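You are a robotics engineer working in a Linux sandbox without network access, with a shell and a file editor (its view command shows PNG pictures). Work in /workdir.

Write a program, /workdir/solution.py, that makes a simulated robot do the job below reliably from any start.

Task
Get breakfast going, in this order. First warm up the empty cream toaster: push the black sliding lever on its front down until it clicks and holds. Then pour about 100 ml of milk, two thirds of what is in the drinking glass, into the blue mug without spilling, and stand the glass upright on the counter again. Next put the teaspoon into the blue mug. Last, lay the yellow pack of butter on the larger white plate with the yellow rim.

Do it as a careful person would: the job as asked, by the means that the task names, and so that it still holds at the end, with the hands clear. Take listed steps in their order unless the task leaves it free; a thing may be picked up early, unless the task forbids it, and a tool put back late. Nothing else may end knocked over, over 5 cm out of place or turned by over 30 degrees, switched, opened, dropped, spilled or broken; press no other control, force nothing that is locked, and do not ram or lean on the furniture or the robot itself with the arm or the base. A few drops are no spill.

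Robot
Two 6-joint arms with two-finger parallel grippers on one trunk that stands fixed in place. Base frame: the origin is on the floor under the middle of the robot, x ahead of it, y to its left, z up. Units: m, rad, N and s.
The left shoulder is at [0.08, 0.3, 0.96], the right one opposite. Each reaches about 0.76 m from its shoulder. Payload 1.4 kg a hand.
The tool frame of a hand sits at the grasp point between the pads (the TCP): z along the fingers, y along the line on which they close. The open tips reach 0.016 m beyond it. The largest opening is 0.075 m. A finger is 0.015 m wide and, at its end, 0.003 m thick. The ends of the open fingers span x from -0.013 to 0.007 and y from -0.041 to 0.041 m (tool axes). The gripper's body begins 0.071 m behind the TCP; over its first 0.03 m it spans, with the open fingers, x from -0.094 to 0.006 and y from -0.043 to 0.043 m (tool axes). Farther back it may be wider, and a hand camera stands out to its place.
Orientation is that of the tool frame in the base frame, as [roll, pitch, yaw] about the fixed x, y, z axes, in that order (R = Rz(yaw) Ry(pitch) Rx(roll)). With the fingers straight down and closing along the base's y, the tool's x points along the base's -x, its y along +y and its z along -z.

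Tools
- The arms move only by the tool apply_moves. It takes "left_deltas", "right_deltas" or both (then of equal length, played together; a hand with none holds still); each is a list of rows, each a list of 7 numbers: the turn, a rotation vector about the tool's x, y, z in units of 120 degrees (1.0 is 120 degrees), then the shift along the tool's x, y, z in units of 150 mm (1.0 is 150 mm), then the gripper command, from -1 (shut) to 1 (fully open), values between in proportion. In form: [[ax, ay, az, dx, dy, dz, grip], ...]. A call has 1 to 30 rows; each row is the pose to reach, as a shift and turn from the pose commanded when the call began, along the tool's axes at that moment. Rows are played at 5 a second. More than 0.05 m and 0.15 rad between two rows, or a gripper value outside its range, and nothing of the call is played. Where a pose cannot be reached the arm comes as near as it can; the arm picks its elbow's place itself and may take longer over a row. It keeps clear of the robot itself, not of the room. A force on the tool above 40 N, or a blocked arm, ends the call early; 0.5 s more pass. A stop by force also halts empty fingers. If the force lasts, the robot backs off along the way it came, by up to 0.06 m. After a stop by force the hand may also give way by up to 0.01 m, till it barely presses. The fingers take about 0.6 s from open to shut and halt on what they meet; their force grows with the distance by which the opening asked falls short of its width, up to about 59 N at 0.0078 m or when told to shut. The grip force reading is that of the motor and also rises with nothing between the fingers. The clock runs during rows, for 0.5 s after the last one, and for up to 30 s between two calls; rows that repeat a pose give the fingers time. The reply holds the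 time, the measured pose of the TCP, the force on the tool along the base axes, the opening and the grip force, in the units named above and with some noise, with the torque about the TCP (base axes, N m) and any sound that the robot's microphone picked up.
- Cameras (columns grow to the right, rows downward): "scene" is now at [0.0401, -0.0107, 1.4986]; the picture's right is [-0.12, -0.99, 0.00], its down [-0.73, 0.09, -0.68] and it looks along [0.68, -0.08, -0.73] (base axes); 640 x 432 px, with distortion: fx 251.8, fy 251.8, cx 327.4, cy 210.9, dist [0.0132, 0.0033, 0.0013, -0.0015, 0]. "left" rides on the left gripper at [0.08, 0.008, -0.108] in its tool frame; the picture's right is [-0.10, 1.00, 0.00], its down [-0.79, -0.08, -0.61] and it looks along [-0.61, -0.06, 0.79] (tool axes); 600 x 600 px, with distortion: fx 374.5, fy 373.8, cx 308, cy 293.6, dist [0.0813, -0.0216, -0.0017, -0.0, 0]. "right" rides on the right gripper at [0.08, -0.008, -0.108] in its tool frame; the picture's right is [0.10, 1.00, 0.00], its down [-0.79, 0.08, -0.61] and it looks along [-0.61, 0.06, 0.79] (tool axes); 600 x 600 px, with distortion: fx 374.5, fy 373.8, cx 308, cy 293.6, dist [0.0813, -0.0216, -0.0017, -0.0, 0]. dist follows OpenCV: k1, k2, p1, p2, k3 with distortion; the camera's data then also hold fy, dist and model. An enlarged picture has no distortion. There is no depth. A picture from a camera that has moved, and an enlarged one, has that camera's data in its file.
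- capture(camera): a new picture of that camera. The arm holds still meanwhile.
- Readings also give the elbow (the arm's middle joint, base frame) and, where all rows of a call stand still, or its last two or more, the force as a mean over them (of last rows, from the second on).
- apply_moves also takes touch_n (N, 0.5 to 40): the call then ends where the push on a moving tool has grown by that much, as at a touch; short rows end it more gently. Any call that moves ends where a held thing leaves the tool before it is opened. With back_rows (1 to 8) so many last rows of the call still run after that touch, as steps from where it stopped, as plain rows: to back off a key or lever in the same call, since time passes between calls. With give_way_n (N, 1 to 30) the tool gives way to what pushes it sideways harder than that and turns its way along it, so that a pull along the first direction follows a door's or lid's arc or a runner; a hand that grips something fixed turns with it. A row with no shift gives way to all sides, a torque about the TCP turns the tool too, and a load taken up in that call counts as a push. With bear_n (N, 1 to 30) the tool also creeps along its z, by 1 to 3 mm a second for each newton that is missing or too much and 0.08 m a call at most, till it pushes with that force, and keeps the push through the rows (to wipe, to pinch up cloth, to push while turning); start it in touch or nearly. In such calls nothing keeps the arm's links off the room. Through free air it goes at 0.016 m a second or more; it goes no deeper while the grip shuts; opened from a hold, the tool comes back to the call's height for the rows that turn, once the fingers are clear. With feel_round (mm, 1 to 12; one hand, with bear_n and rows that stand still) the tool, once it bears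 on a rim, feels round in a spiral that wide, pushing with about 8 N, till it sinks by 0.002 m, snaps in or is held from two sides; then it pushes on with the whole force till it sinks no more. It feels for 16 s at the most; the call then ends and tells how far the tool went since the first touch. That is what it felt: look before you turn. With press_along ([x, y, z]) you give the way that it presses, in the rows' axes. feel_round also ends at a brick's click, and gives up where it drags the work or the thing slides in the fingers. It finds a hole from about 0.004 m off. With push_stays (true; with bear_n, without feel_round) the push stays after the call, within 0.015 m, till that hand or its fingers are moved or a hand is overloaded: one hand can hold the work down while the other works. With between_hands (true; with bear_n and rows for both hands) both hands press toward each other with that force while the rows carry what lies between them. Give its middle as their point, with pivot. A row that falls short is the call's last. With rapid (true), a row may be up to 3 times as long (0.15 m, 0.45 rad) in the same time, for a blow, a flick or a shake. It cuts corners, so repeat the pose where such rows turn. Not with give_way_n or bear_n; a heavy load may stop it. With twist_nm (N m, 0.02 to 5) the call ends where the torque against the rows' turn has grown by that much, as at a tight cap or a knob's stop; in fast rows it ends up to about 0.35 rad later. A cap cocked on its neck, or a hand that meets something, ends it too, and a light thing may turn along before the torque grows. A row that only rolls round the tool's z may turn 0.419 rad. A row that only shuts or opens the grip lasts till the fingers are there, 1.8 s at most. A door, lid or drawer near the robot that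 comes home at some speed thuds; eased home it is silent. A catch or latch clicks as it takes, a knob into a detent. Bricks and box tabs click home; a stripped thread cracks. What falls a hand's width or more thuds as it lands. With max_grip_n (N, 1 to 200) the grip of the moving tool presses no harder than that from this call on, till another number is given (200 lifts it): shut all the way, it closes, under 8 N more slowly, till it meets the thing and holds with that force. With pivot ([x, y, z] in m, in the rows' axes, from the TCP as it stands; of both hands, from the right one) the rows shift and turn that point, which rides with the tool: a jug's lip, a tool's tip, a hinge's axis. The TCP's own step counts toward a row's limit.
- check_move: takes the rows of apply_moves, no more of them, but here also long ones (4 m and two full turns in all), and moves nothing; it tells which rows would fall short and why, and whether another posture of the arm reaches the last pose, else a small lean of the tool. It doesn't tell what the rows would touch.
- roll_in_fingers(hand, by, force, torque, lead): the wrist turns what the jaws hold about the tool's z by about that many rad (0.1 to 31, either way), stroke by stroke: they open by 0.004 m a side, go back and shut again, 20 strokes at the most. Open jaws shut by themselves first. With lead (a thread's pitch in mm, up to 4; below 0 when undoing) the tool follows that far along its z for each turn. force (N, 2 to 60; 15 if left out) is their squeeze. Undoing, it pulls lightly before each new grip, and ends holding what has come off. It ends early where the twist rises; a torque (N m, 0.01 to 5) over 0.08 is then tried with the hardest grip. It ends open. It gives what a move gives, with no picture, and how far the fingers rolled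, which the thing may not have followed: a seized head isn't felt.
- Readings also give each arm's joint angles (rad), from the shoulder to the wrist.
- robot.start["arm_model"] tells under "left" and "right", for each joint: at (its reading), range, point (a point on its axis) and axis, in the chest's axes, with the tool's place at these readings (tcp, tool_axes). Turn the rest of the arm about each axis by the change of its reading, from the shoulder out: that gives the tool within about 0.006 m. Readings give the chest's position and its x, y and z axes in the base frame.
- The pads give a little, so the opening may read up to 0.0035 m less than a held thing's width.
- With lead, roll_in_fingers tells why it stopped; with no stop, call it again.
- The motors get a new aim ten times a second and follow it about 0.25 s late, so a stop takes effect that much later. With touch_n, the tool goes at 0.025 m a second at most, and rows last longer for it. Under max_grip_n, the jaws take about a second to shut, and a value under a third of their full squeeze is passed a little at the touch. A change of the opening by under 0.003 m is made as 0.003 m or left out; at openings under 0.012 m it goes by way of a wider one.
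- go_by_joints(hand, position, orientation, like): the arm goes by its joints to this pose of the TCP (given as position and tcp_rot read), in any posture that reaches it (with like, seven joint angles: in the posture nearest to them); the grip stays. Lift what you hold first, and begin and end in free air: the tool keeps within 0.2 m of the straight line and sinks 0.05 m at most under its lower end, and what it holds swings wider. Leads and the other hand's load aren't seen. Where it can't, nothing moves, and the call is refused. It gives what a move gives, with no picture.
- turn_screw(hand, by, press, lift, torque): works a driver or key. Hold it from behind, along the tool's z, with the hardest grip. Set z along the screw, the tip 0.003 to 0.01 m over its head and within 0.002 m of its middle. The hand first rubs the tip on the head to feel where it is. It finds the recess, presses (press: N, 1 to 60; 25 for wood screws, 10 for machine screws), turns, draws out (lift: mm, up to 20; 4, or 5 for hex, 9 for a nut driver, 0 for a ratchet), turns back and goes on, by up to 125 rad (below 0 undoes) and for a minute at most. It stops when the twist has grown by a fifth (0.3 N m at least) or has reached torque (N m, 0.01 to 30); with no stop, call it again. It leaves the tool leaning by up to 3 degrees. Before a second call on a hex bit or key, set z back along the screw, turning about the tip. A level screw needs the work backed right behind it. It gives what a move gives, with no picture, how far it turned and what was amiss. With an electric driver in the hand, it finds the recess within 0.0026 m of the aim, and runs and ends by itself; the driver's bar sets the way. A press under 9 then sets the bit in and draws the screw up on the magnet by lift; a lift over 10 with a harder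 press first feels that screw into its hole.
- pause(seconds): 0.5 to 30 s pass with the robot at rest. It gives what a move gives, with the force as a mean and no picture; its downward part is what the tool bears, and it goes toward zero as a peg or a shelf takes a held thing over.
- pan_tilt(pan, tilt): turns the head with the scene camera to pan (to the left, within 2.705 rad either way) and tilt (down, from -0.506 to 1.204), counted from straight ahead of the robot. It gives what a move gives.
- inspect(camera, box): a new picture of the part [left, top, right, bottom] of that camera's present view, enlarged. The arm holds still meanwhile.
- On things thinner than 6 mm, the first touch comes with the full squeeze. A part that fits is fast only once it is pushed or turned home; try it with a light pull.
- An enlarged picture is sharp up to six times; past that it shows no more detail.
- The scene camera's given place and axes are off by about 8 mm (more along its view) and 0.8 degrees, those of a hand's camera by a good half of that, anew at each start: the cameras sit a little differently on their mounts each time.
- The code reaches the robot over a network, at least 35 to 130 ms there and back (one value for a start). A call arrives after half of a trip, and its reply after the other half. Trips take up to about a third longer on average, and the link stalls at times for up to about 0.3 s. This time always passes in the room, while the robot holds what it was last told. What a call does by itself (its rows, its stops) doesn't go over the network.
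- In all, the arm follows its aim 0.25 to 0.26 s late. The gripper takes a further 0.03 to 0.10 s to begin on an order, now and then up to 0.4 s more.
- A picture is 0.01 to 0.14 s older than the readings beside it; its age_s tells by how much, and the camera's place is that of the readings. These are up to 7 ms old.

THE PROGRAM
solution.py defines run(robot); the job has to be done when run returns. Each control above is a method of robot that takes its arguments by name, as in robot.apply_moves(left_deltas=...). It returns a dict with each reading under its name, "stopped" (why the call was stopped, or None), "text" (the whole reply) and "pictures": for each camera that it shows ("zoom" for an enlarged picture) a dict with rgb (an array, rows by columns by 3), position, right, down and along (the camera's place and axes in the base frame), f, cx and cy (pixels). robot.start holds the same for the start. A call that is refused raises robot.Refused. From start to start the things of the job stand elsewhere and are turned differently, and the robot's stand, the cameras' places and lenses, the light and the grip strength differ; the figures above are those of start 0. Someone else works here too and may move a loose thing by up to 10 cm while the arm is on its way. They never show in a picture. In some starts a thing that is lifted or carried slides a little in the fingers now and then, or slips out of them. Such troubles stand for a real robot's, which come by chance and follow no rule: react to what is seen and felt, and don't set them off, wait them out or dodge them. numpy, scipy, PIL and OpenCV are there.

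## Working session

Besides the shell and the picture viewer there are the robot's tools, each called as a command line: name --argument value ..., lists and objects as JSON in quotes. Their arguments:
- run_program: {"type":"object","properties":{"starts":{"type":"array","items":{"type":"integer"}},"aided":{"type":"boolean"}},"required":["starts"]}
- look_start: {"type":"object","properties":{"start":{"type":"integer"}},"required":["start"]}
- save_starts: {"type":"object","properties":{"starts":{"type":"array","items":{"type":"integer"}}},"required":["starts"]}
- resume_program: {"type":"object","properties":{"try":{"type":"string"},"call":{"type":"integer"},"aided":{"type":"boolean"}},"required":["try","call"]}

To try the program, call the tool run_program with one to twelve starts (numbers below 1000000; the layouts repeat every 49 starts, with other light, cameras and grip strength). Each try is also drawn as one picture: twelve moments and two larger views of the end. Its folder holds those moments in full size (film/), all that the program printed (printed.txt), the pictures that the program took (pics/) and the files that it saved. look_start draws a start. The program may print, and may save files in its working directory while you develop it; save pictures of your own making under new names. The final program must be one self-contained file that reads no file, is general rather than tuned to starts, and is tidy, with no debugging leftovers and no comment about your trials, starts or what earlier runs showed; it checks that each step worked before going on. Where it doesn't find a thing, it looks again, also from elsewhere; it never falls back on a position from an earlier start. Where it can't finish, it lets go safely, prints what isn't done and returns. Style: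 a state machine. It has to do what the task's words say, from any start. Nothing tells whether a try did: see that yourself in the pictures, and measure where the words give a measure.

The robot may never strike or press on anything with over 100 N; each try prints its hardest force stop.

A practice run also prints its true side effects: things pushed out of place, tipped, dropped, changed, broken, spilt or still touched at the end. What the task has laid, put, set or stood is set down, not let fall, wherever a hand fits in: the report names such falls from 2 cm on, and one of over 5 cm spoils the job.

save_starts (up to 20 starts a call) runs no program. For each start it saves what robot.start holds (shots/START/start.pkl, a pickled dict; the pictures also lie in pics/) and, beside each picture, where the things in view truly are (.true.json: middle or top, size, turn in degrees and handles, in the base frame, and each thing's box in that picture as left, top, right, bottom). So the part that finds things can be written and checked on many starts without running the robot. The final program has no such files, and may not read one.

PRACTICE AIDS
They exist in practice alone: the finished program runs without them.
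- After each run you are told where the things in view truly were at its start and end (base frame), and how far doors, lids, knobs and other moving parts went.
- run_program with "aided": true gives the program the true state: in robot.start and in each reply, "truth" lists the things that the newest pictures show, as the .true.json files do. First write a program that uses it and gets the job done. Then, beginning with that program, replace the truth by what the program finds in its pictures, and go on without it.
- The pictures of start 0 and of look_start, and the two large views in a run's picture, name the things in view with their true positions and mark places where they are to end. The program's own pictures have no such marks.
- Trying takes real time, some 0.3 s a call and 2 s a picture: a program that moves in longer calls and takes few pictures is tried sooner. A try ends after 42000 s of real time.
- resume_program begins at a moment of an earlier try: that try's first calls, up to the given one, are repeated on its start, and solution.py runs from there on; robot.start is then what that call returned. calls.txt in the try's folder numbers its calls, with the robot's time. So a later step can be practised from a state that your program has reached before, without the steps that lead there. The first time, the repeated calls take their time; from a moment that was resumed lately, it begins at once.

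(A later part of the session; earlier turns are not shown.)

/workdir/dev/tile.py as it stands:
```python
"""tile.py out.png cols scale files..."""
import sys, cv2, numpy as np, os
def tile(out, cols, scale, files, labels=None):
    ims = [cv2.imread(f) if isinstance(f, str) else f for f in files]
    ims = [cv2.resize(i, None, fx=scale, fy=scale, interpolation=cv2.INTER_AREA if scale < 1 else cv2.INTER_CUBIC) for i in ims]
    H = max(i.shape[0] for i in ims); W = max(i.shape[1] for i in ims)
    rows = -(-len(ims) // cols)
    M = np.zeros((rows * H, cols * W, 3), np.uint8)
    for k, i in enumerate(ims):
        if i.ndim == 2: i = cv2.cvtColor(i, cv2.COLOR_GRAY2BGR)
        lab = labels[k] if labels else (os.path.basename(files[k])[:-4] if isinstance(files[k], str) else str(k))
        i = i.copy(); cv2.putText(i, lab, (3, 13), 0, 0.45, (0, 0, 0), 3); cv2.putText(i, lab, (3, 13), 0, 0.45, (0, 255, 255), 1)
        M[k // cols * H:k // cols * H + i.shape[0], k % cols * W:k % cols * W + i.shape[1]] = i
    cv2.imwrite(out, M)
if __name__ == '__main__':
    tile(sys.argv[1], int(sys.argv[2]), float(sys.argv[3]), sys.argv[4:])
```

```bash
cd /workdir; cat src/60_plans.py; cat src/40_room.py
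```

```text
# ---------------------------------------------------------------- plans
def cheapest(cost, what):
    if not np.isfinite(cost).any():
        raise Trouble(f"there is no way to {what}")
    return int(np.argmin(cost))


def risk(arm, stages, room, opening, wanted, least, load=None):
    """For rows of poses: the cost of coming near the room or the end of the reach, without limit where they won't do."""
    slack = np.minimum.reduce([arm.slack(T) for T in stages])
    cost, able = np.full(len(slack), np.inf), np.flatnonzero(slack > 0.006)
    for T in stages:
        if len(able):
            clear = arm.gap(T[able], room, opening, load)
            cost[able] = np.maximum(np.where(np.isinf(cost[able]), 0, cost[able]), np.maximum(1 - clear / wanted, 0) ** 2)
            cost[able[clear < least]] = np.inf
            able = able[clear >= least]
    return cost + 0.5 * np.clip(1 - slack / 0.025, 0, 1) ** 2


def plan_press(arm, toaster, room):
    """The pose of the shut hand whose fingertips rest on the raised lever."""
    swings, dips = combinations(degrees(-20, 20, 5), degrees(15, 45, 2.5))
    R = tool_axes(bearing(-toaster[:3, 0]) + swings, dips)
    poses = pose(carry(toaster, (0.015, 0, LEVER_TOP)) - R @ TIP, R)
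    stages = [shifted(poses, height * UP) for height in (0.012, -LEVER_TRAVEL)]
    cost = risk(arm, stages, room.without("toaster", "lever"), 0, 0.03, 0.005)
    return poses[cheapest(cost + 0.5 * np.abs(swings) + 2 * np.abs(dips - 0.44), "reach the lever")]


def glass_contents():
    """Even cells of the glass's inside, in the frame of its foot, and their volumes in ml."""
    x, y, h = combinations(np.linspace(-1, 1, 41), np.linspace(-1, 1, 41), np.arange(0.0005, GLASS_HEIGHT - GLASS_FLOOR, 0.001))
    bore, inside = BORE + BORE_TAPER * h, np.hypot(x, y) <= 1
    return np.column_stack([x * bore, y * bore, h + GLASS_FLOOR])[inside], 1e3 * (0.05 * bore[inside]) ** 2


def milk_volume(depth):
    return 1e6 * np.pi * depth * (BORE ** 2 + BORE * BORE_TAPER * depth + (BORE_TAPER * depth) ** 2 / 3)


def tilt_keeping(volume):
    """The tilt at which so many ml stand level with the glass's lip."""
    cells, volumes = glass_contents()
    tilts, lip = degrees(0, 90, 2), np.array([BORE + BORE_TAPER * (GLASS_HEIGHT - GLASS_FLOOR), 0, GLASS_HEIGHT])
    kept = [volumes[(cells - lip) @ (-np.sin(tilt), 0, np.cos(tilt)) < 0].sum() for tilt in tilts]
    return np.interp(-volume, -np.array(kept), tilts)


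def pouring(mug, toward, spin, tilt, brim):
    """The glass's frame, spun about its axis and tilted toward a bearing, with its lip over the mug from the tilt `brim` on."""
    toward, spin = np.broadcast_arrays(toward, spin)
    early = np.clip(brim - 0.1, 0.5, 1.1)
    height = np.interp(tilt, [0, early, early + 0.35], [0.06, (0.029 + 0.015 / np.cos(early)) / np.tan(early), 0.028])
    ahead = min(-0.012, height * np.tan(tilt) - MUG_RADIUS - 0.015 / np.cos(tilt))
    R = turn(np.multiply.outer(toward, UP)) @ turn([0, tilt, 0])
    lip = mug + ahead * heading(toward) + (MUG_HEIGHT + height) * UP
    return pose(lip - R @ (GLASS_RADIUS, 0, GLASS_HEIGHT), R @ turn(np.multiply.outer(spin, UP)))


def plan_pour(arm, grasp, start, mug, room, brim, last, least):
    """The bearing to pour toward, the glass's spin and their cost, for a hand at `grasp` in the glass's frame that comes from `start`."""
    toward, aside = combinations(degrees(-180, 170, 10), np.concatenate([degrees(-90, -30, 5), degrees(30, 90, 5)]))
    spin = aside - bearing(grasp[:3, 2])
    glasses = [pouring(mug, toward, spin, tilt, brim) for tilt in (last + 0.05, brim, brim / 2, 0)]
    stream = turned(mug, lambda r, h: beyond(r - 0.018, h - MUG_HEIGHT - 0.028))
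    cost = risk(arm, [glass @ grasp for glass in glasses], Room(room, stream=stream), 2 * GLASS_RADIUS, 0.025, least)
    able = np.flatnonzero(np.isfinite(cost))
    for glass in glasses if len(able) else []:
        cost[able] += np.where(gap(glass[able], glass_balls(), room) > least, 0, np.inf)
        cost[able] += np.maximum(1 - gap(glass[able], glass_balls(), room.without("mug", "counter")) / 0.03, 0) ** 2
    cost += 0.1 * np.abs(wrap(toward + aside - bearing(start[:3, 2]))) + 0.7 * np.linalg.norm((glasses[-1] @ grasp - start)[:, :3, 3], axis=1)
    best = np.argmin(cost)
    return toward[best], spin[best], cost[best]


def plan_glass_grasp(arm, foot, mug, room, brim, last):
    """The hand's pose round the glass, chosen so that it can also pour."""
    options, swings = [], degrees(-80, 80, 5)
    for height, dip in zip(*combinations([0.055, 0.067], degrees(22, 46, 6))):
        R = tool_axes(bearing(foot - arm.kinematics.base) + swings, dip)
        poses = pose(foot + height * UP - 0.002 * R[..., 2], R)
        stages = [poses, backed(poses, NEAR / 2), backed(poses, NEAR), shifted(poses, 0.03 * UP)]
        cost = risk(arm, stages, room, OPEN, 0.02, 0.004) + 0.2 * np.abs(swings)
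        best = np.argmin(cost)
        if np.isfinite(cost[best]):
            pour = plan_pour(arm, shifted(poses[best], -foot), poses[best], mug, room, brim, last, 0.005)[2]
            options.append((cost[best] + pour + 0.5 * dip + 15 * height, poses[best]))
    return options[cheapest(np.array([cost for cost, _ in options]), "take the glass and pour")][1]


def pinches(frame, pitches, leans, skews):
    """Tool axes that close across a lying thing's length: pitched along it, leaning across it and skewed to it."""
    pitch, lean, skew, flip = combinations(pitches, leans, skews, [0, np.pi])
    about = lambda axis, angle: turn(np.outer(angle, np.eye(3)[axis]))
    return frame[:3, :3] @ about(2, skew) @ about(0, lean) @ about(1, pitch) @ about(2, flip) @ tool_axes(0, np.pi / 2), pitch, lean, skew


def lowered(R, point, opening, height):
    """Poses with their pads round a point, pushed along the fingers till the height of the lowest fingertip is nil."""
    ends = np.vstack([finger_points(opening, side)[::9] for side in (-1, 1)])
    poses = pose(point - R @ (-0.002, 0, 0.008), R)
    for _ in range(2):
        poses[:, :3, 3] += R[..., 2] * (height(carry(poses, ends)).min(1) / np.maximum(-R[:, 2, 2], 0.1))[:, None]
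    return poses


def pinched(frame, middle):
    """The frame that a thing between open fingers takes when they shut on its sides, round a point of it."""
    across = frame[:3, 1] * np.sign(frame[1, 1])
    return pose(carry(frame, middle) * (1, 0, 1), turn(np.cross(across, (0, 1, 0))) @ frame[:3, :3]) @ pose(-middle)


def plan_spoon_grasp(arm, spoon, room, floor, most):
    """The hand's pose round the spoon's neck, leaning by so many degrees at most and best with the handle free, and its cost."""
    R, pitch, lean, skew = pinches(spoon, degrees(-55, 55, 5), degrees(-most, most, 5), degrees(-20, 20, 10))
    poses = lowered(R, carry(spoon, NECK), PINCH, lambda p: p[..., 2] - spoon[2, 3] - floor)
    bowl = np.arctan2(R[..., 0] @ spoon[:3, 0], R[..., 2] @ spoon[:3, 0])
    cost = 0.3 * pitch ** 2 + 10 * lean ** 2 + 3 * skew ** 2 + 3 * ((bowl > np.radians(-69)) & (bowl < np.radians(99)))
    room = Room(room, counter=lambda p: p[..., 2] - COUNTER + 0.015).without("spoon", *["plate"] * bool(spoon[2, 3] > COUNTER))
    cost += risk(arm, [poses, backed(poses, NEAR / 2), backed(poses, NEAR), shifted(poses, 0.03 * UP)], room, PINCH, 0.015, 0.002)
    best = np.argmin(cost)
    return poses[best], cost[best]


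def plan_spoon_lie(arm, left, plate, room):
    """The hand's pose that lays the spoon, on the counter or the plate, where the left hand can best take it again."""
    x, y, yaw = combinations(np.linspace(-0.12, 0.03, 6), np.linspace(0, 0.36, 10), degrees(-180, 160, 20))
    spots = plate + np.column_stack([x, y, 0 * x])
    frames = pose(spots + np.outer(ground(spots, plate), UP), turn(np.outer(yaw, UP)))
    points, poses = carry(frames, arm.load.shape[:, :3]), frames @ inverse(arm.load.frame)
    level = (np.ptp(ground(points, plate), axis=1) < 0.002) & (arm.map.under(arm.map.inland, points).min(1) > 0.015)
    lenient = Room(room, plate=lambda p: room["plate"](p) + 0.012, counter=lambda p: room["counter"](p) + 0.015)
    cost = risk(arm, [poses, shifted(poses, 0.03 * UP), backed(poses, NEAR)], lenient, PINCH, 0.02, 0.005)
    cost[~level | (gap(frames, arm.load.shape, room.without("counter", "plate")) < 0.008)] = np.inf
    home = left.kinematics.base - spots
    order = np.argsort(cost + 0.3 * np.abs(wrap(yaw - bearing(home))) + 10 * np.linalg.norm(home, axis=1))[:40]
    cost = np.array([cost[k] + plan_spoon_grasp(left, frames[k], room, 0.0015, 10)[1] for k in order])
    return poses[order[cheapest(cost, "lay the spoon down")]]


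def plan_dip(arm, spoon, mug, room):
    """For a spoon with this frame in the hand: the hand's poses over the mug and with the bowl at its floor, and their cost."""
    swings, dips, rolls = combinations(degrees(-60, 60, 15), degrees(15, 80, 5), degrees(-100, 100, 20))
    R = tool_axes(bearing(mug - arm.kinematics.base) + swings, dips, rolls)
    axis = R @ spoon[:3, 0]
    steep = np.arcsin(np.clip(-axis[:, 2], -1, 1))
    tips = mug + (MUG_FLOOR + 0.006) * UP + axis * (1, 1, 0) * 0.03 / np.maximum(-axis[:, 2:], 0.5)
    inside, over = (pose(tip - R @ carry(spoon, SPOON_TIP), R) for tip in (tips, mug + (MUG_HEIGHT + 0.02) * UP))
    cost = np.where(steep > 0.93, 2 * (steep - 1.08) ** 2 + 0.2 * np.abs(swings) + 0.2 * np.abs(rolls), np.inf)
    able = np.flatnonzero(steep > 0.93)
    cost[able] += risk(arm, [inside[able], over[able], backed(inside[able], NEAR)], room, 2 * PINCH, 0.02, 0.004)
    best = np.argmin(cost)
    return over[best], inside[best], cost[best]


def spoon_holds(along, angles):
    """Frames of the spoon in a hand that holds its faces at a place along it, the bowl so far turned from the fingers toward the camera."""
    middle = (along, 0, np.interp(along, SPOON_HANDLE[:, 0], SPOON_HANDLE[:, 1]))
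    lengthwise = [np.array([[0, side, 0], [0, 0, side], [1, 0, 0]]) for side in (1, -1)]
    return [pose((-0.005, 0, 0.003), turn([0, angle, 0]) @ R) @ pose(-np.array(middle)) for angle in angles for R in lengthwise]


def blindness(arm, poses):
    """The cost of poses from which the hand's camera sees too little of the stone to locate it."""
    rays = np.column_stack(combinations(np.linspace(-0.7, 0.7, 7), np.linspace(-0.7, -0.1, 5), [1.0]))
    cameras = poses @ arm.mount
    rays, heights = unit(rays) @ np.swapaxes(cameras[:, :3, :3], 1, 2), cameras[:, 2, 3] - COUNTER
    spots = cameras[:, None, :3, 3] - rays * heights[:, None, None] / np.minimum(rays[..., 2:], -0.01)
    stone = arm.map.under(arm.map.stony, spots) * (rays[..., 2] < -0.22)
    return np.maximum(1 - stone.mean(1) / 0.3, 0) + 15 * np.maximum(0.11 - heights, 0)


def plan_pass(giver, taker, holds, plate, room):
    """The giver's pose, and the spoon's frame in the taker's hand, for handing the spoon over low above the plate; or None."""
    swings, dips, rolls = combinations(degrees(-50, 70, 10), degrees(0, 70, 10), degrees(-110, 110, 10))
    R = tool_axes(bearing(plate - taker.kinematics.base) - np.sign(taker.kinematics.base[1]) * swings, dips, rolls)
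    own, options = giver.solid(giver.pose, 0), []
    for hold, price in holds:
        relative = giver.load.frame @ inverse(hold)
        apart = gap(giver.pose @ np.array([backed(relative, back) for back in (0, NEAR / 2, NEAR)]), hand_balls(2 * PINCH), Room(hand=own)).min()
        for back, side, height in zip(*combinations([0.02, 0.06, 0.1], [-0.04, 0, 0.04], [0.07, 0.1, 0.13])) if apart > 0.003 else []:
            takes = pose(plate + (-back, side, height) - R @ hold[:3, 3], R)
            gives = takes @ inverse(relative)
            able = np.flatnonzero((taker.slack(takes) > 0.015) & (giver.slack(gives) > 0.015))
            cost = price + 3 * (back + abs(side)) + 0.5 * (back > 0.08) + 4 * height + max(1 - apart / 0.012, 0) + 0.15 * np.abs(swings[able])
            options += [(value, gives[k], takes[k], hold) for value, k in zip(cost, able)]
    if not options:
        return None
    cost, gives, takes, holds = (np.array(column) for column in zip(*options))
    cost += blindness(giver, gives) + blindness(taker, takes)
    best, least = None, np.inf
    for batch in np.array_split(np.argsort(cost), len(cost) // 300 + 1):
        if cost[batch[0]] > least - 0.1:
            break
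        total = cost[batch] + risk(giver, [gives[batch], backed(gives[batch], NEAR)], room, PINCH, 0.025, 0.01, giver.load)
        total += risk(taker, [takes[batch], backed(takes[batch], NEAR)], room, 2 * PINCH, 0.025, 0.01)
        if total.min() < least:
            best, least = batch[total.argmin()], total.min()
    return None if best is None else (gives[best], holds[best])


def plan_laying(arm, load, plate, room):
    """The hand's pose that lays a load on the plate, and its cost."""
    yaw, short, tilt = combinations(degrees(-180, 170, 10), [0, 0.015, 0.03], degrees(0, 18, 6))
    away = heading(bearing(plate - arm.kinematics.base))
    frames = pose(plate - np.outer(short, away), turn(np.outer(tilt, np.cross(away, UP))) @ turn(np.outer(yaw, UP)))
    frames[:, 2, 3] -= gap(frames, load.shape, Room(plate=room["plate"]))
    poses = frames @ inverse(load.frame)
    lenient = Room(room, plate=lambda p: room["plate"](p) + 0.015, counter=lambda p: room["counter"](p) + 0.01)
    cost = risk(arm, [poses, shifted(poses, 0.025 * UP), backed(poses, NEAR)], lenient, OPEN, 0.02, 0.008) + 12 * short + 8 * tilt ** 2
    cost += 0.1 * np.abs(wrap(bearing(poses[:, :3, 2]) - bearing(away)))
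    best = np.argmin(cost)
    return poses[best], cost[best]


def plan_butter_grasp(arm, butter, plate, room, bite):
    """The hand's pose that has both fingertips so far down the butter's sides and can also lay it on the plate, and its cost."""
    R, pitch, lean, _ = pinches(butter, degrees(-55, 55, 5), degrees(-20, 20, 4), degrees(-12, 12, 6))
    poses = lowered(R, carry(butter, CORE), OPEN, lambda p: np.minimum(room["counter"](p), room["plate"](p)) - 0.006)
    tips = [carry(inverse(butter) @ poses, finger_points(OPEN, side)[::9])[..., 2].min(1) for side in (-1, 1)]
    corners = carry(inverse(poses) @ butter, np.column_stack(combinations(np.linspace(-0.05, 0.05, 21), [-0.031, 0.031], np.linspace(0, 0.04, 9))))
    near = (corners[..., 2] < 0.018) & (corners[..., 0] < 0.01) & (corners[..., 0] > 0.66 * corners[..., 2] - 0.023)
    low, high = np.where(near, corners[..., 1], 1).min(1), np.where(near, corners[..., 1], -1).max(1)
    poses[:, :3, 3] += R[..., 1] * ((low + high) / 2)[:, None]
    play, deep = (OPEN - high + low) / 2, BUTTER[2] - np.maximum(*tips) > bite
    cost = np.where(deep & (play > 0.002) & (play < 0.01), 0.3 * pitch ** 2 + 200 * (0.0065 - play) + 10 * lean ** 2, np.inf)
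    room = room.without("butter")
    lenient = Room(room, counter=lambda p: room["counter"](p) + 0.015).without("spoon")
    able = np.flatnonzero(np.isfinite(cost))
    cost[able] += risk(arm, [poses[able], backed(poses[able], NEAR), shifted(poses[able], 0.03 * UP)], lenient, OPEN, 0.018, 0.003)
    best = (None, np.inf)
    for k in np.argsort(cost)[:150]:
        if cost[k] < best[1]:
            total = cost[k] + plan_laying(arm, Load("butter", pinched(inverse(poses[k]) @ butter, CORE), butter), plate, room)[1]
            best = min(best, (poses[k], total), key=lambda option: option[1])
    return best


def plan_turn(arm, butter, plate, room, bite):
    """For butter that lies badly: the poses through which the shut hand pushes at one of its corners to turn it into a better lie."""
    middle, room, options = butter[:3, 3], room.without("butter"), []
    outward = heading(bearing(middle - arm.kinematics.base))
    swings, dips = combinations(degrees(-60, 60, 10), degrees(25, 55, 10))
    R, fingers = tool_axes(bearing(outward) + swings, dips), np.vstack([finger_points(0, side) for side in (-1, 1)])
    lenient = Room(room, counter=lambda p: room["counter"](p) + 0.01).without("spoon")
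    for x, y, end, angle in zip(*combinations([-1, 1], [-1, 1], [False, True], [0.4, 0.65])):
        spot, inward = ((0.05 * x, 0.017 * y, 0.014), -x * butter[:3, 0]) if end else ((0.035 * x, 0.031 * y, 0.014), -y * butter[:3, 1])
        spin = np.cross(carry(butter, spot) - middle, inward)[2] / 0.031 ** 2
        after = nudged(butter, np.concatenate([inward, spin * UP]) * angle / abs(spin))
        clear = min(gap(T, butter_balls(), room.without("counter", "spoon")) for T in straight(butter, after)[2:])
        if inward @ outward < -0.6 or clear < 0.003 or arm.map.under(arm.map.inland, after[:3, 3]) < 0.05:
            continue
        touch = pose(carry(butter, spot) - R @ TIP, R)
        points = carry(touch, fingers)
        ahead = np.where(points[..., 2] < middle[2] + BUTTER[2], (points - carry(butter, spot)) @ inward, 0).max(1)
        touch = shifted(touch, -np.outer(ahead, inward))
        stages = [shifted(touch, -0.007 * inward), touch, shifted(touch, carry(after, spot) - carry(butter, spot))]
        cost = risk(arm, [backed(stages[0], NEAR), *stages, backed(stages[2], NEAR)], lenient, 0, 0.02, 0.004) + 60 * ahead + 0.2 * np.abs(swings)
        if np.isfinite(cost).any():
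            lie = min(plan_butter_grasp(arm, after, plate, room, bite)[1], 4) + 2 * abs(after[:3, 1] @ outward)
            options.append((cost.min() + lie + max(1 - clear / 0.012, 0), [T[cost.argmin()] for T in stages]))
    return options[cheapest(np.array([cost for cost, _ in options]), "take the butter")][1]


def plan_rest(arm, room):
    """The hand's pose that sets its load down where it came from, or as near to that as there is room."""
    load = arm.load
    x, y, yaw = combinations(np.linspace(0, 0.08, 5), np.linspace(-0.08, 0.08, 9), degrees(-40, 40, 20))
    frames = pose(load.home[:3, 3] + np.column_stack([x, y, 0 * x]), turn(np.outer(yaw, UP)) @ load.home[:3, :3])
    poses, away = frames @ inverse(load.frame), np.hypot(x, y)
    room = room.without("counter", *["plate"] * bool(load.home[2, 3] > COUNTER + 0.002))
    cost = risk(arm, [poses, backed(poses, NEAR)], room, arm.entered, 0.012, 0.0) + 20 * away + np.abs(yaw)
    cost[(gap(frames, load.shape, room) < 0) | ((away > 0) & ~arm.map.bare(frames[:, :3, 3]))] = np.inf
    return poses[cheapest(cost, f"set the {load.name} down")]


# ---------------------------------------------------------------- what is in the way: each solid is a function that gives distances to it
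def beyond(*excess):
    return np.sqrt(sum(np.maximum(e, 0) ** 2 for e in excess)) + np.minimum(np.maximum.reduce(excess), 0)


def block(T, low, high):
    middle, half = (np.array(high) + low) / 2, (np.array(high) - low) / 2
    return lambda p: beyond(*np.moveaxis(np.abs((p - T[:3, 3]) @ T[:3, :3] - middle) - half, -1, 0))


def turned(foot, profile):
    """A round solid on the counter, from the distance to its profile."""
    return lambda p: profile(np.hypot(p[..., 0] - foot[0], p[..., 1] - foot[1]), p[..., 2] - COUNTER)


def union(*solids):
    return lambda p: np.minimum.reduce([solid(p) for solid in solids])


def plate_height(radius):
    return np.interp(radius, [0.08, PLATE_RADIUS], [PLATE_FLOOR, 0.018])


def ground(points, plate):
    """The height of the counter or the plate under these points."""
    radius = np.linalg.norm((points - plate)[..., :2], axis=-1)
    return plate_height(radius) * (radius < PLATE_RADIUS)


def plate_solid(frame):
    return turned(frame[:3, 3], lambda r, h: beyond(r - PLATE_RADIUS, h - plate_height(r)))


def glass_solid(frame):
    return turned(frame[:3, 3], lambda r, h: beyond(r - GLASS_RADIUS, h - GLASS_HEIGHT))


def mug_solid(frame, handles):
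    foot = frame[:3, 3]
    cup = turned(foot, lambda r, h: np.minimum(beyond(np.abs(r - MUG_RADIUS + 0.002) - 0.002, h - MUG_HEIGHT), beyond(r - MUG_RADIUS, h - MUG_FLOOR)))
    return union(cup, *[block(lying([*foot[:2], angle]), (MUG_RADIUS, -0.012, 0.015), (0.081, 0.012, 0.074)) for angle in handles])


def butter_solid(frame):
    return block(frame, BUTTER * (-0.5, -0.5, 0), BUTTER * (0.5, 0.5, 1))


def spoon_solid(frame):
    return block(frame, (-0.07, -0.014, 0), (0.07, 0.014, 0.014))


def toaster_solid(frame):
    body = block(frame, (-TOASTER[0] + 0.025, -TOASTER[1] / 2 + 0.025, 0), (-0.025, TOASTER[1] / 2 - 0.025, TOASTER[2] - 0.025))
    return union(lambda p: body(p) - 0.025, block(frame, (0, -0.04, 0.024), (0.013, 0.042, 0.05)))


def lever_solid(toaster, drop):
    return block(toaster, (0, -0.018, LEVER_TOP - drop - 0.012), (LEVER_OUT, 0.018, LEVER_TOP - drop))


class Room(dict):
    """The solids by name."""

    def without(self, *names):
        return Room({name: solid for name, solid in self.items() if name not in names})

    def distance(self, points):
        return union(*self.values())(points)

    def clutter(self, counter_map):
        """Whatever else stands on the counter: the columns that hide the stone from the head and are no known solid."""
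        grid, eye = Grid((0.3, -0.85), (1.0, 0.6), 0.01), counter_map.eye
        levels, feet = np.arange(32)[:, None, None, None] * grid.cell, grid.points()
        shadows = eye + (feet + levels * UP - eye) * (eye[2] - COUNTER) / (eye[2] - COUNTER - levels)
        stone = counter_map.bare(shadows)
        known = self.without("counter").distance(feet + (eye - feet) * levels[:20] / (eye[2] - COUNTER)).min(0) < 0.015
        on_top = np.maximum.accumulate(ndimage.binary_opening(stone[0], np.ones((1, 5))), axis=0)
        columns = np.minimum.accumulate(~stone, axis=0) & on_top & ~known
        columns = ndimage.binary_opening(columns, np.ones((3, 3, 3)))
        field = (ndimage.distance_transform_edt(~columns) - 1) * grid.cell if columns.any() else np.ones(columns.shape)
        return lambda p: ndimage.map_coordinates(field, np.moveaxis((p - on_counter(grid.low))[..., [2, 0, 1]], -1, 0) / grid.cell, order=1, cval=1.0)


def balls(points, radius):
    points = np.reshape(points, (-1, 3))
    return np.column_stack([points, np.full(len(points), radius)])


def carried(T, shape):
    return np.column_stack([carry(T, shape[:, :3]), shape[:, 3]])


def glass_balls():
    rings = [circle(GLASS_RADIUS, height, 12) for height in (0, GLASS_HEIGHT)]
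    return np.vstack([balls(rings, 0), balls(np.outer([0.034, 0.055, 0.076], UP), GLASS_RADIUS)])


def spoon_balls():
    along = np.linspace(-0.066, 0.02, 8)
    handle = np.column_stack([along, np.zeros(8), np.interp(along, SPOON_HANDLE[:, 0], SPOON_HANDLE[:, 1])])
    return np.vstack([balls(handle, 0.002), balls([[x, y, 0.008] for x in (0.038, 0.06) for y in (-0.005, 0.005)], 0.008)])


def butter_balls():
    return balls(np.column_stack(combinations(np.linspace(-0.5, 0.5, 5), np.linspace(-0.5, 0.5, 3), [0, 1])) * BUTTER, 0)


def finger_points(opening, side):
    depths = np.linspace(FINGER[0, 0], FINGER[-1, 0], 9)
    front, back, thickness = (np.interp(-depths, -FINGER[:, 0], FINGER[:, k]) for k in (1, 2, 3))
    return np.concatenate([np.column_stack([front + (back - front) * across, side * (opening / 2 + out * thickness), depths])
                           for across, out in ((0, 0), (0, 1), (0.5, 0), (0.5, 1), (1, 0), (1, 1))])


def hand_balls(opening):
    """The hand as balls in the tool frame. They grow with their distance from the tips, as the doubt about their place does."""
    body = np.column_stack(combinations(np.linspace(-0.079, -0.009, 4), np.linspace(-0.032, 0.032, 4), [-0.086]))
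    hand = np.vstack([balls([finger_points(opening, side) for side in (-1, 1)], 0), balls(body, 0.016),
                      balls([[-0.044, 0, z] for z in (-0.12, -0.15)], 0.033), balls([[x, 0, -0.115] for x in (0.01, 0.035, 0.06)], 0.008),
                      balls([CAMERA + (0, y, 0) for y in (-0.008, 0.008)], 0.016)])
    hand[:, 3] += 0.04 * np.maximum(np.hypot(hand[:, 0], hand[:, 2]) - 0.03, 0)
    return hand


def gap(T, shape, room):
    """How far a shape of balls, carried by each of the poses, stays from the room's solids."""
    return (room.distance(carry(T, shape[:, :3])) - shape[:, 3]).min(-1)
```

```bash
cd /workdir; cat /tmp/t74.py; cat dev/x_rec.py; cat dev/lib.py; cat runs/022_start7/printed.txt; ls runs/022_start7
```

```text
import sys; sys.path.insert(0,'/workdir/dev')
from lib import *
import re
def val(t,k):
    m=re.search(k+r': (\[.*?\])',t); return np.array(eval(m.group(1))) if m else None
run,side,a,b=sys.argv[1],sys.argv[2],int(sys.argv[3]),int(sys.argv[4])
for c in pickle.load(open(f'runs/{run}/calls.pkl','rb')):
    if a<=c['n']<=b:
        t=c['text']; by=[x for x in c['by'] if x not in('g','run','<module>','play','glide','follow','<lambda>')][-2:]
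        if c['name'] in('apply_moves','go_by_joints','pause') and (c['name']!='apply_moves' or side+'_deltas' in c['kw']):
            d=np.array(c['kw'].get(side+'_deltas',[[0]*7]))[-1]; r=val(t,side+'_tcp_rot'); R=Rotation.from_euler('xyz',r).as_matrix()
            print(c['n'],*by,'d',(R@d[3:6]*150).round().astype(int),'p',np.int32(1000*(val(t,side+'_position')-[0,0,0.89])),'dip %.0f'%np.degrees(np.arcsin(-R[2,2])),'F',val(t,side+'_contact_force').round().astype(int),re.search(side+r'_opening: (\S+)',t).group(1),*[l[:22] for l in t.splitlines() if 'stopped' in l or 'heard' in l])
        else: print(c['n'],*by,c['name'])


import pickle as _pk, traceback as _tb
np.set_printoptions(precision=4, suppress=True, linewidth=200)
_LOG, _CALLS = [], []
def _say(*a): print(*a, end=' ')
class _Rec:
    def __init__(s, robot): s._r = robot; s.start = robot.start; s.Refused = robot.Refused; s.n = 0; s.truth = None; s.t = 0
    def __getattr__(s, name):
        f = getattr(s._r, name)
        def call(**kw):
            r = f(**kw); s.n += 1
            s.truth = r.get('truth') or s.truth; s.t = r.get('time_s', s.t)
            _CALLS.append(dict(n=s.n, name=name, kw=kw, text=r['text'], age={k: p.get('age_s') for k, p in (r.get('pictures') or {}).items()}, by=[e.name for e in _tb.extract_stack()[-7:-1]]))
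            if r.get('stopped') and 'left the tool' not in r['stopped']: _say("[%d stop]" % s.n)
            for line in r['text'].splitlines():
                if 'sound' in line.lower() or 'heard' in line.lower(): _say('[%d %s]' % (s.n, line))
            return r
        return call
def _by():
    names = [e.name for e in _tb.extract_stack()[:-2]]
    return [n for n in names if n not in ('g', 'confirm', 'enter', '<genexpr>', 'spot')][-1]
def _keep(cls, name, cam):
    f = getattr(cls, name)
    def g(self, *a, **k):
        n0 = self.robot.n; self._found = []
        v = f(self, *a, **k)
        e = dict(cam=cam(self), view=v, n=self.robot.n, truth=self.robot.truth, by=_by(), free=np.packbits(v.free), T=v.T.copy(), located=None)
        if cls is Arm:
            e.update(pose=self.pose, read=self.read, mount=self.mount, opening=self.opening, load=self.load and self.load.frame.copy(), located=_FOUND[-1] is not None, found=list(_FOUND[-(self.robot.n - n0):]))
            if self.robot.n - n0 > 1: _say('twice(%s)' % ','.join('-' if x is None else '%.0f' % (1000 * np.linalg.norm(x[0][:3])) for x in e['found']))
        _LOG.append(e)
        return v
    setattr(cls, name, g)
_FOUND = []
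def _after(cls, name, tell):
    f = getattr(cls, name)
    def g(self, *a, **k):
        r = f(self, *a, **k); tell(self, r, *a); return r
    g.__name__ = name
    setattr(cls, name, g)
_after(CounterMap, 'locate', lambda s, r, *a: _FOUND.append(r))
_keep(Arm, 'look', lambda s: s.side); _keep(Job, 'zoom', lambda s: 'zoom')
_after(Job, 'hold', lambda s, r, arm, name, *a: _say('%s %.1f' % (name, 1000 * arm.opening)))
_after(Job, 'pass_spoon', lambda s, r: _say('pass %.1f' % (1000 * s.right.opening) if r == s.put_spoon else 'no-pass'))
_after(Job, 'turn_butter', lambda s, r: _say('turned'))
_after(Job, 'pour_milk', lambda s, r: r == s.pour_milk and _say('left %.0f/%.0f' % (milk_volume(s.depth), s.keep)))
_dark = dark_in_mug
def dark_in_mug(view, foot):
    d = _dark(view, foot); _say('dark %.0f' % (1e6 * d)); return d
_refit = refit_glass
def refit_glass(view, frame, axis, depth):
    r = _refit(view, frame, axis, depth)
    if r is None or moved(frame, r[0]) > 0.005: _say('slid %s' % (r and '%.0f' % (1000 * moved(frame, r[0]))))
    return r
_run = run
def run(robot):
    rec = _Rec(robot)
    try: _run(rec)
    except Exception: _tb.print_exc(file=__import__('sys').stdout)
    for e in _LOG:
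        v = e.pop('view'); e.update(rgb=v.rgb, K=v.K)
    _say('lost %d/%d' % (sum(e['located'] is False for e in _LOG), sum(e['cam'] != 'zoom' for e in _LOG)))
    _pk.dump(_LOG, open('log.pkl', 'wb')); _pk.dump(_CALLS, open('calls.pkl', 'wb'))
import glob, pickle, sys, time
sys.path.insert(0, '/workdir/dev')
from tile import tile
for _f in sorted(glob.glob('/workdir/src/*.py')):
    exec(compile(open(_f).read(), _f, 'exec'))
np.set_printoptions(precision=4, suppress=True, linewidth=200)
def load(run): return pickle.load(open(f'/workdir/runs/{run}/log.pkl', 'rb'))
def truth_of(tr, name):
    c = [t for t in tr or [] if t['name'] == name]
    return max(c, key=lambda t: t['centre'][1]) if c else None
def read_pose(r, side): return pose(r[side + '_position'], Rotation.from_euler('xyz', r[side + '_tcp_rot']).as_matrix())
def bgr(v): return v.rgb[:, :, ::-1].copy()
def dots(im, px, col=(255, 0, 255), r=1):
    for p in np.reshape(px, (-1, 2)):
        if np.abs(p).max() < 5000: cv2.circle(im, (int(round(p[0] * 8)), int(round(p[1] * 8))), r * 8 if r else 3, col, -1, cv2.LINE_AA, 3)
    return im
def prepared():
    D = pickle.load(open('/tmp/prep.pkl', 'rb'))
    for s, d in D.items():
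        for w in d['views']:
            v = View(w['pic']); v.T = w['T']
            if w['cam'] in ('left', 'right'): v.free[420:] = False
            w['view'] = v
    return D
def views(run):
    import os
    if not os.path.isdir('/workdir/runs/'+run): run=os.path.basename(sorted(glob.glob('/workdir/runs/*_start'+run))[-1])
    L=load(run)
    for e in L:
        v=View.__new__(View); v.rgb,v.K,v.T,v.located=e['rgb'],e['K'],e['T'],e['located']
        v.free=np.unpackbits(e['free'])[:v.rgb.shape[0]*v.rgb.shape[1]].reshape(v.rgb.shape[:2])>0
        v.grey=cv2.cvtColor(v.rgb,cv2.COLOR_RGB2GRAY).astype(np.float32); e['view']=v
    return L
glass 64.9 slid 7 slid 7 left 53/53 low 0/5 dark 62 [84 heard: pop] spoon 4.8 [98 stop] pass_spoon: the right arm fell short: stopped in row 1 (left hand): the force on the tool passed its limit at 40 N (the readings are from after the stop); the commanded pose is now the measured one
low -3/9 dark 72 twice(7,1) spoon 5.0 pass_spoon: the right hand missed the spoon's handle
low -2/9 dark 68 spoon 5.0 pass 2.7 dark 333 butter 64.9 lay_butter: the left arm is held up
low 5/6 [252 heard: thud] take_butter: the fingers missed the butter
next_step: the butter is not to be seen
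next_step: the butter is not to be seen
next_step: the butter is not to be seen
next_step: the butter is not to be seen
next_step: the butter is not to be seen
next_step: the butter is not to be seen
twice(18,4) next_step: the butter is not to be seen
next_step: the butter is not to be seen
next_step: the butter is not to be seen
twice(23,6) next_step: the butter is not to be seen
Not done: lay the butter on the plate
lost 3/106 calls.pkl
calls.txt
film.png
printed.txt
solution.py
```

```bash
cd /workdir; cat src/00_base.py src/10_view.py
```

```text
"""Breakfast: start the toaster, pour milk into the blue mug, put the teaspoon into it and lay the butter on the plate.

The head's camera maps the counter and finds the things by their known shapes. The hands' cameras locate
themselves on that map, since the joints are soft. `Job`, at the end of the file, is the state machine.
"""
import copy
import time

import cv2
import numpy as np
from scipy import ndimage, optimize
from scipy.spatial import distance
from scipy.spatial.transform import Rotation

# ---------------------------------------------------------------- sizes of the things (m)
COUNTER = 0.89
PLATE_RADIUS, PLATE_FLOOR = 0.125, 0.007
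RING_RADIUS, RING_HEIGHT = 0.1145, 0.0137
MUG_RADIUS, MUG_HEIGHT, MUG_FLOOR = 0.041, 0.080, 0.005
GLASS_HEIGHT, GLASS_RADIUS = 0.110, 0.034
GLASS_FLOOR, BORE, BORE_TAPER = 0.008, 0.0281, 0.044  # the inside: its floor's height, its radius there, its widening
BUTTER, CORE = np.array([0.100, 0.062, 0.040]), np.array([0.0, 0.0, 0.02])
SPOON_HANDLE = np.array([[-0.069, 0.0020, 0.0032], [-0.060, 0.0012, 0.0042], [-0.040, 0.0024, 0.0037],  # along, height, half width
                         [-0.015, 0.0076, 0.0025], [0.010, 0.0116, 0.0020], [0.023, 0.0117, 0.0020]])
SPOON_BOWL = np.array([0.0468, 0.0097, 0.0137, 0.0218])  # along, height, half width, half length
SPOON_TIP, NECK = np.array([0.0686, 0.0, 0.0097]), np.array([0.0, 0.0, 0.01])
TOASTER = np.array([0.27, 0.17, 0.19])
LEVER_TRAVEL, LEVER_TOP, LEVER_OUT = 0.076, 0.160, 0.022
OPEN, PINCH = 0.075, 0.024
BITE = 0.021  # how far down the butter's sides both fingertips should reach
NEAR = 0.05  # the last stretch to a grasp, and the first away from it, runs along the fingers
FINGER = np.array([[0.016, 0.005, -0.009, 0.003], [0.0, 0.007, -0.020, 0.005], [-0.013, 0.007, -0.029, 0.008],  # z, both x, thickness
                   [-0.035, 0.008, -0.043, 0.018], [-0.055, 0.009, -0.060, 0.028], [-0.067, 0.009, -0.090, 0.030]])
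RAIL = np.array([[x, y, z] for x in (0.01, -0.094) for y in (-0.07, 0.07) for z in (-0.062, -0.105)])
TIP = np.array([0.004, 0.0, 0.016])  # the corner of the fingers' ends that is nearest to the camera
CAMERA = np.array([0.09, 0.0, -0.122])
UP = np.array([0.0, 0.0, 1.0])


class Trouble(Exception):
    """A step did not work."""


# ---------------------------------------------------------------- geometry
def unit(v):
    v = np.asarray(v, float)
    return v / np.linalg.norm(v, axis=-1, keepdims=True)


def turn(vector):
    return Rotation.from_rotvec(np.asarray(vector, float)).as_matrix()


def turn_vector(R):
    return Rotation.from_matrix(R).as_rotvec()


def pose(position=(0, 0, 0), R=np.eye(3)):
    position, R = np.asarray(position, float), np.asarray(R)
    T = np.zeros(np.broadcast_shapes(position.shape[:-1], R.shape[:-2]) + (4, 4))
    T[..., :3, :3], T[..., :3, 3], T[..., 3, 3] = R, position, 1
    return T


def carry(T, points):
    """Points given in frame T, in the frame that T is given in."""
    return np.asarray(points, float) @ np.swapaxes(T[..., :3, :3], -1, -2) + (T[..., None, :3, 3] if T.ndim > 2 else T[:3, 3])


def nudged(T, step):
    """T shifted by step[:3] and turned about its origin by step[3:], both in base axes."""
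    return pose(T[:3, 3] + step[:3], turn(step[3:]) @ T[:3, :3])


def shifted(T, shift):
    return pose(shift) @ T


def backed(T, distance):
    """The hand's poses drawn back along their fingers."""
    return T @ pose((0, 0, -distance))


def inverse(T):
    return np.linalg.inv(T)


def between(first, second):
    """The step that nudges the first pose into the second."""
    return np.concatenate([second[:3, 3] - first[:3, 3], turn_vector(second[:3, :3] @ first[:3, :3].T)])


def moved(first, second):
    """How far a thing's ends have gone between two of its frames."""
    step = between(first, second)
    return np.linalg.norm(step[:3]) + 0.06 * np.linalg.norm(step[3:])


def combinations(*choices):
    """Each choice as a flat array, over all their combinations."""
    return [grid.ravel() for grid in np.meshgrid(*choices, indexing="ij")]


def degrees(first, last, step):
    return np.radians(np.arange(first, last + step / 2, step))


def heading(angle):
    return np.stack([np.cos(angle), np.sin(angle), np.zeros_like(angle)], -1)


def bearing(v):
    return np.arctan2(v[..., 1], v[..., 0])


def wrap(angle):
    return (angle + np.pi) % (2 * np.pi) - np.pi


def on_counter(xy, height=0.0):
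    return np.array([xy[0], xy[1], COUNTER + height])


def lying(x, height=0.0):
    """A level frame from its place and bearing."""
    return pose(on_counter(x, height), turn(UP * x[2]))


def simplex(cost, x, steps):
    corners = np.asarray(x, float) + np.vstack([np.zeros(len(x)), np.diag(steps)])
    return optimize.minimize(cost, x, method="Nelder-Mead", options=dict(initial_simplex=corners, xatol=1e-4, fatol=1e-3))


def circle(radius, height=0.0, count=72):
    return radius * heading(np.arange(count) * 2 * np.pi / count) + height * UP


def tool_axes(azimuth, dip, roll=0.0):
    """Fingers point toward azimuth and dip below the level; without roll the camera is on the lower side."""
    azimuth, dip, roll = np.broadcast_arrays(*(np.asarray(a, float) for a in (azimuth, dip, roll)))
    z = heading(azimuth) * np.cos(dip)[..., None] - UP * np.sin(dip)[..., None]
    y = heading(azimuth + np.pi / 2)
    x = np.cross(y, z)
    c, s = np.cos(roll)[..., None], np.sin(roll)[..., None]
    return np.stack([c * x + s * y, c * y - s * x, z], -1)



# ---------------------------------------------------------------- pictures
class View:
    """A picture without distortion, and the pose of its camera."""

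    def __init__(self, picture):
        self.K = np.array([[picture["f"], 0, picture["cx"]], [0, picture.get("fy", picture["f"]), picture["cy"]], [0, 0, 1.0]])
        self.rgb = np.ascontiguousarray(picture["rgb"][..., :3])
        self.free = np.ones(self.rgb.shape[:2], bool)
        if "dist" in picture:
            size = self.rgb.shape[1::-1]
            maps = cv2.initUndistortRectifyMap(self.K, np.array(picture["dist"], float), None, self.K, size, cv2.CV_32FC1)
            self.rgb = cv2.remap(self.rgb, *maps, cv2.INTER_CUBIC, borderMode=cv2.BORDER_REPLICATE)
            self.free = cv2.remap(self.free.astype(np.uint8), *maps, cv2.INTER_NEAREST) > 0
        axes = np.column_stack([picture[k] for k in ("right", "down", "along")])
        self.T = pose(picture["position"], Rotation.from_matrix(axes).as_matrix())
        self.grey = cv2.cvtColor(self.rgb, cv2.COLOR_RGB2GRAY).astype(np.float32)

    @property
    def eye(self):
        return self.T[:3, 3]

    def project(self, points, T=None):
        T = self.T if T is None else T
        local = (np.asarray(points, float) - T[:3, 3]) @ T[:3, :3]
        return (local @ self.K.T)[..., :2] / np.maximum(local[..., 2:], 1e-4)

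    def rays(self, pixels):
        pixels = np.asarray(pixels, float)
        flat = (pixels - self.K[:2, 2]) / np.diag(self.K)[:2]
        return unit(np.concatenate([flat, np.ones_like(flat[..., :1])], -1) @ self.T[:3, :3].T)

    def drop(self, pixels, height=0.0):
        """Where the pixels' rays meet the level plane at this height over the counter."""
        rays = self.rays(pixels)
        return self.eye + rays * (COUNTER + height - self.eye[2]) / np.minimum(rays[..., 2:], -1e-3)

    def pixel_size(self, point):
        return (np.asarray(point) - self.eye) @ self.T[:3, 2] / self.K[0, 0]

    def shows(self, pixels):
        return sample(self.free.astype(np.float32), pixels) > 0.99

    def silhouette(self, points, grow=0):
        """The pixels that a convex solid covers."""
        points = points[(points - self.eye) @ self.T[:3, 2] > 0.005]
        mask = np.zeros(self.free.shape, np.uint8)
        if len(points) > 2:
            cv2.fillConvexPoly(mask, cv2.convexHull(np.int32(self.project(points).clip(-2e4, 2e4))), 1)
        return cv2.dilate(mask, np.ones((2 * grow + 1,) * 2)) > 0

    def hide(self, parts, grow):
        for part in parts:
            self.free &= ~self.silhouette(part, grow)

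    def tint(self, name):
        """How yellow or blue each pixel is, whatever the brightness."""
        r, g, b = np.moveaxis(cv2.GaussianBlur(self.rgb.astype(np.float32), (0, 0), 0.8), -1, 0)
        lead = np.minimum(r, 1.3 * g) - b - 1.5 * np.maximum(r - 1.45 * g, 0) if name == "yellow" else b - r
        return lead / (np.maximum(np.maximum(r, g), b) + 12)


def sample(image, pixels):
    """The image's values at these (column, row) places; 0 outside."""
    pixels = np.asarray(pixels, np.float32)
    flat = np.clip(pixels.reshape(-1, 2), -1e4, 1e4)
    flat = np.concatenate([flat, np.zeros((-len(flat) % 1024, 2), np.float32)]).reshape(-1, 1024, 2)
    values = cv2.remap(image, flat, None, cv2.INTER_LINEAR).reshape((-1,) + image.shape[2:])
    return values[:pixels.size // 2].reshape(pixels.shape[:-1] + image.shape[2:])


def blur(image, sigma):
    return cv2.GaussianBlur(image, (0, 0), sigma)


def blobs(mask, least):
    """The mask's connected parts of at least so many pixels, largest first."""
    _, labels, stats, _ = cv2.connectedComponentsWithStats(mask.astype(np.uint8))
    order = 1 + np.argsort(-stats[1:, cv2.CC_STAT_AREA])
    return [labels == k for k in order[:12] if stats[k, cv2.CC_STAT_AREA] >= least]


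def pixels_of(mask):
    return np.argwhere(mask)[:, ::-1].astype(float)


class Grid:
    """A raster over a rectangle of the counter: rows along x, columns along y."""

    def __init__(self, low, high, cell):
        self.low, self.cell = np.array(low, float), cell
        self.shape = tuple(np.round((np.array(high) - low) / cell).astype(int))

    def place(self, cells, height=0.0):
        xy = self.low + np.asarray(cells, float) * self.cell
        return np.concatenate([xy, np.full(xy.shape[:-1] + (1,), COUNTER + height)], -1)

    def points(self, height=0.0):
        return self.place(np.moveaxis(np.indices(self.shape), 0, -1), height)

    def draw(self, view, image, height=0.0):
        """The image of a view as seen from above, and where that is valid."""
        pixels = view.project(self.points(height))
        return sample(image, pixels), view.shows(pixels)


# ---------------------------------------------------------------- the counter's pattern as a map
def speckle(grey, valid):
    weight = valid.astype(np.float32)
    mean = lambda image, sigma: blur(image * weight, sigma) / (blur(weight, sigma) + 1e-4)
    detail = mean(grey, 0.8) - mean(grey, 5)
    return weight * detail / np.sqrt(mean(detail ** 2, 8) + 9)


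class CounterMap:
    """The stone's pattern as the head sees it; a hand's camera finds its true pose against it."""

    PATCH = 16

    def __init__(self, views):
        self.grid = Grid((0.34, -0.80), (0.95, 0.65), 0.001)
        grey, best = np.zeros(self.grid.shape, np.float32), np.zeros(self.grid.shape)
        for view in views:
            layer, valid = self.grid.draw(view, view.grey)
            rank = ndimage.distance_transform_edt(valid)
            grey[rank > best] = layer[rank > best]
            best = np.maximum(best, rank)
        self.pattern = speckle(grey, best > 0)
        grain = np.sqrt(np.abs(cv2.cornerMinEigenVal(blur(grey, 1.2), 9)))
        stone = np.uint8(blur(np.float32(grain > 0.3 * np.percentile(grain[best > 0], 80)), 5) > 0.62)
        for operation in (cv2.MORPH_OPEN, cv2.MORPH_CLOSE):
            stone = cv2.morphologyEx(stone, operation, cv2.getStructuringElement(cv2.MORPH_ELLIPSE, (21, 21)))
        self.stone = np.float32(np.any(blobs(stone, 4000), axis=0)) * (best > 0)
        self.stony = cv2.blur(self.stone, (2 * self.PATCH,) * 2) > 0.85
        self.inland = ndimage.distance_transform_edt(np.maximum.accumulate(self.stone, axis=0)) * self.grid.cell  # distance from the edge
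        self.eye = views[0].eye

    def under(self, layer, points):
        return sample(np.float32(layer), (points[..., 1::-1] - self.grid.low[::-1]) / self.grid.cell)

    def bare(self, points):
        """Whether the head saw plain stone at these points."""
        return self.under(self.stone, points) > 0.5

    def matches(self, view, reach, least):
        """Points of the map and the pixels that show them."""
        low = np.maximum(view.eye[:2] - 0.45, self.grid.low)
        corner = np.round((low - self.grid.low) / self.grid.cell).astype(int)
        end = np.minimum(corner + 900, self.grid.shape)
        part = Grid(self.grid.place(corner)[:2], self.grid.place(end)[:2], self.grid.cell)
        height = view.eye[2] - COUNTER
        layer, valid = part.draw(view, blur(view.grey, max(0.5, 0.12 / max(height, 0.05))))
        valid &= np.linalg.norm(part.points() - view.eye, axis=-1) < 5 * height
        seen, n = speckle(layer, valid), self.PATCH
        whole = cv2.erode(valid.astype(np.uint8), np.ones((2 * n + 1,) * 2), borderValue=0)
        whole &= self.stony[corner[0]:end[0], corner[1]:end[1]]
        stride = int(np.clip(np.sqrt(whole.sum() / 200), 6, 30))
        padded = np.pad(self.pattern, reach + n)
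        found = []
        for i, j in np.argwhere(whole[::stride, ::stride]) * stride:
            patch = seen[i - n:i + n + 1, j - n:j + n + 1]
            a, b = corner + (i, j)
            window = padded[a:a + 2 * (reach + n) + 1, b:b + 2 * (reach + n) + 1]
            score = cv2.matchTemplate(window, patch, cv2.TM_CCOEFF_NORMED)
            _, top, _, (v, u) = cv2.minMaxLoc(score)
            if top < least or patch.std() < 0.6 or min(u, v) < 1 or max(u, v) > 2 * reach - 1:
                continue
            fine = [0.5 * (p - q) / min(p + q - 2 * top, -1e-6) for p, q in ((score[u - 1, v], score[u + 1, v]), (score[u, v - 1], score[u, v + 1]))]
            found.append([i, j, i + u - reach + fine[0], j + v - reach + fine[1]])
        found = np.array(found).reshape(-1, 4)
        return part.place(found[:, 2:]), view.project(part.place(found[:, :2]))

    def locate(self, view, hand, mount, spread):
        """The step from a hand's supposed pose to its true one, and what is left of that pose's covariance `spread`.

        None if its camera's view doesn't show the pattern."""
        whiten = np.linalg.cholesky(np.linalg.inv(spread)).T

        def misses(step, points, pixels):
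            view.T = nudged(hand, step) @ mount
            far = np.linalg.norm(points - view.eye, axis=1)[:, None]
            return (view.project(points) - pixels) / view.K[0, 0] * far / (0.0002 + 0.0006 * far)

        def misfit(step, points, pixels):
            return np.concatenate([misses(step, points, pixels).ravel() * np.sqrt(min(1, 15 / len(points))), whiten @ step])

        def settle(step, reaches):
            for reach in reaches:
                view.T = nudged(hand, step) @ mount
                points, pixels = self.matches(view, reach, np.interp(reach, (4, 14), (0.5, 0.42)))
                if len(points) < 8:
                    return None
                seen = view.drop(pixels)[:, :2] * 1000
                good = cv2.estimateAffine2D(seen, points[:, :2] * 1000, ransacReprojThreshold=1.2 + reach / 12)[1].ravel() > 0
                if good.sum() < 7:
                    return None
                best = optimize.least_squares(misfit, step, args=(points[good], pixels[good]), x_scale=0.01, method="lm")
                step = best.x
            good = np.linalg.norm(misses(step, points, pixels), axis=1) < 3
            if good.sum() < max(15, 0.6 * len(good)) or np.linalg.norm(step[:3]) > 0.08 or np.linalg.norm(step[3:]) > 0.2:
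                return None
            return (step, np.linalg.inv(best.jac.T @ best.jac)) if np.linalg.eigvalsh(np.cov(points[good, :2].T))[1] > 0.015 ** 2 else None

        found = settle(np.zeros(6), (14, 8, 4))
        for axis, lean in ((0, 0), (0, 0.06), (0, -0.06), (2, 0.06), (2, -0.06)):
            found = found or settle(np.concatenate([np.zeros(3), lean * (hand @ mount)[:3, axis]]), (50, 20, 8, 4))
        return found
```

```bash
cd /workdir; python3 /tmp/t74.py 022_start7 left 84 110; echo; python3 /tmp/t74.py 022_start7 right 84 110 | grep -v "inspect\|capture"
```

```text
84 approach travel d [-265 -442   51] p [520 117 129] dip 65 F [-8  3 -4] 0.0239 heard: pop
85 look picture capture
86 approach go d [ 27 -15 -55] p [546 103  80] dip 65 F [-6  3 -1] 0.0239
87 look picture capture
88 approach settle d [ 1 -2 -4] p [548 100  75] dip 65 F [-7  3 -2] 0.0239
89 approach settle d [-1  0  0] p [547 100  68] dip 66 F [2 0 1] 0.0239
90 approach settle d [-1  0  5] p [546 100  68] dip 66 F [10 -4  2] 0.0239
91 approach settle d [0 0 5] p [546 100  74] dip 66 F [-2  1 -3] 0.0239
92 enter proceed d [ 16  -9 -47] p [561  90  41] dip 64 F [-3  1  0] 0.0239
93 look picture capture
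94 enter settle d [  0   1 -11] p [562  90  28] dip 65 F [-9  3 -3] 0.0239
95 hold grip d [0 0 0] p [562  90  28] dip 65 F [-5  2  0] 0.0048
96 look picture capture
97 take_spoon go d [ 2  0 36] p [557  92  50] dip 67 F [-10   4  -4] 0.0048
98 pass_spoon grip apply_moves
99 recover travel d [ -1   1 -10] p [551  95  31] dip 69 F [-10   5  -2] 0.0048
100 _lower2 lower d [-1  0 -8] p [548  96  28] dip 69 F [ 6 -3  5] 0.0048
101 look picture capture
102 lower settle d [12 -5 12] p [562  91  30] dip 66 F [11 -5  5] 0.0048
103 lower settle d [ 1 -1 10] p [562  90  38] dip 66 F [-6  3 -2] 0.0048
104 lower settle d [ 1 -1  3] p [564  89  38] dip 66 F [-10   4  -3] 0.0048
105 lower settle d [0 0 3] p [564  89  52] dip 64 F [-6  3 -2] 0.0048
106 _lower2 lower d [-15   7 -42] p [562  90  28] dip 65 F [1 0 3] 0.0048
107 _lower2 lower d [  0   0 -12] p [561  90  27] dip 65 F [ 4 -1 10] 0.0048
108 _lower2 lower d [-2  1 12] p [561  91  27] dip 65 F [-10   4   1] 0.0048
109 let_go grip d [0 0 0] p [557  92  24] dip 66 F [-4  2  2] 0.0237
110 set_down let_go d [-17   2  47] p [532 100  41] dip 70 F [ 4 -2  0] 0.0237

84 approach travel apply_moves
86 approach go apply_moves
88 approach settle apply_moves
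89 approach settle apply_moves
90 approach settle apply_moves
91 approach settle apply_moves
92 enter proceed apply_moves
94 enter settle apply_moves
95 hold grip apply_moves
97 take_spoon go apply_moves
98 pass_spoon grip d [0 0 0] p [ 240 -514  105] dip 77 F [ 0 -1  0] 0.0481 stopped in row 1 (left
99 recover travel apply_moves
100 _lower2 lower apply_moves
102 lower settle apply_moves
103 lower settle apply_moves
104 lower settle apply_moves
105 lower settle apply_moves
106 _lower2 lower apply_moves
107 _lower2 lower apply_moves
108 _lower2 lower apply_moves
109 let_go grip apply_moves
110 set_down let_go apply_moves
```

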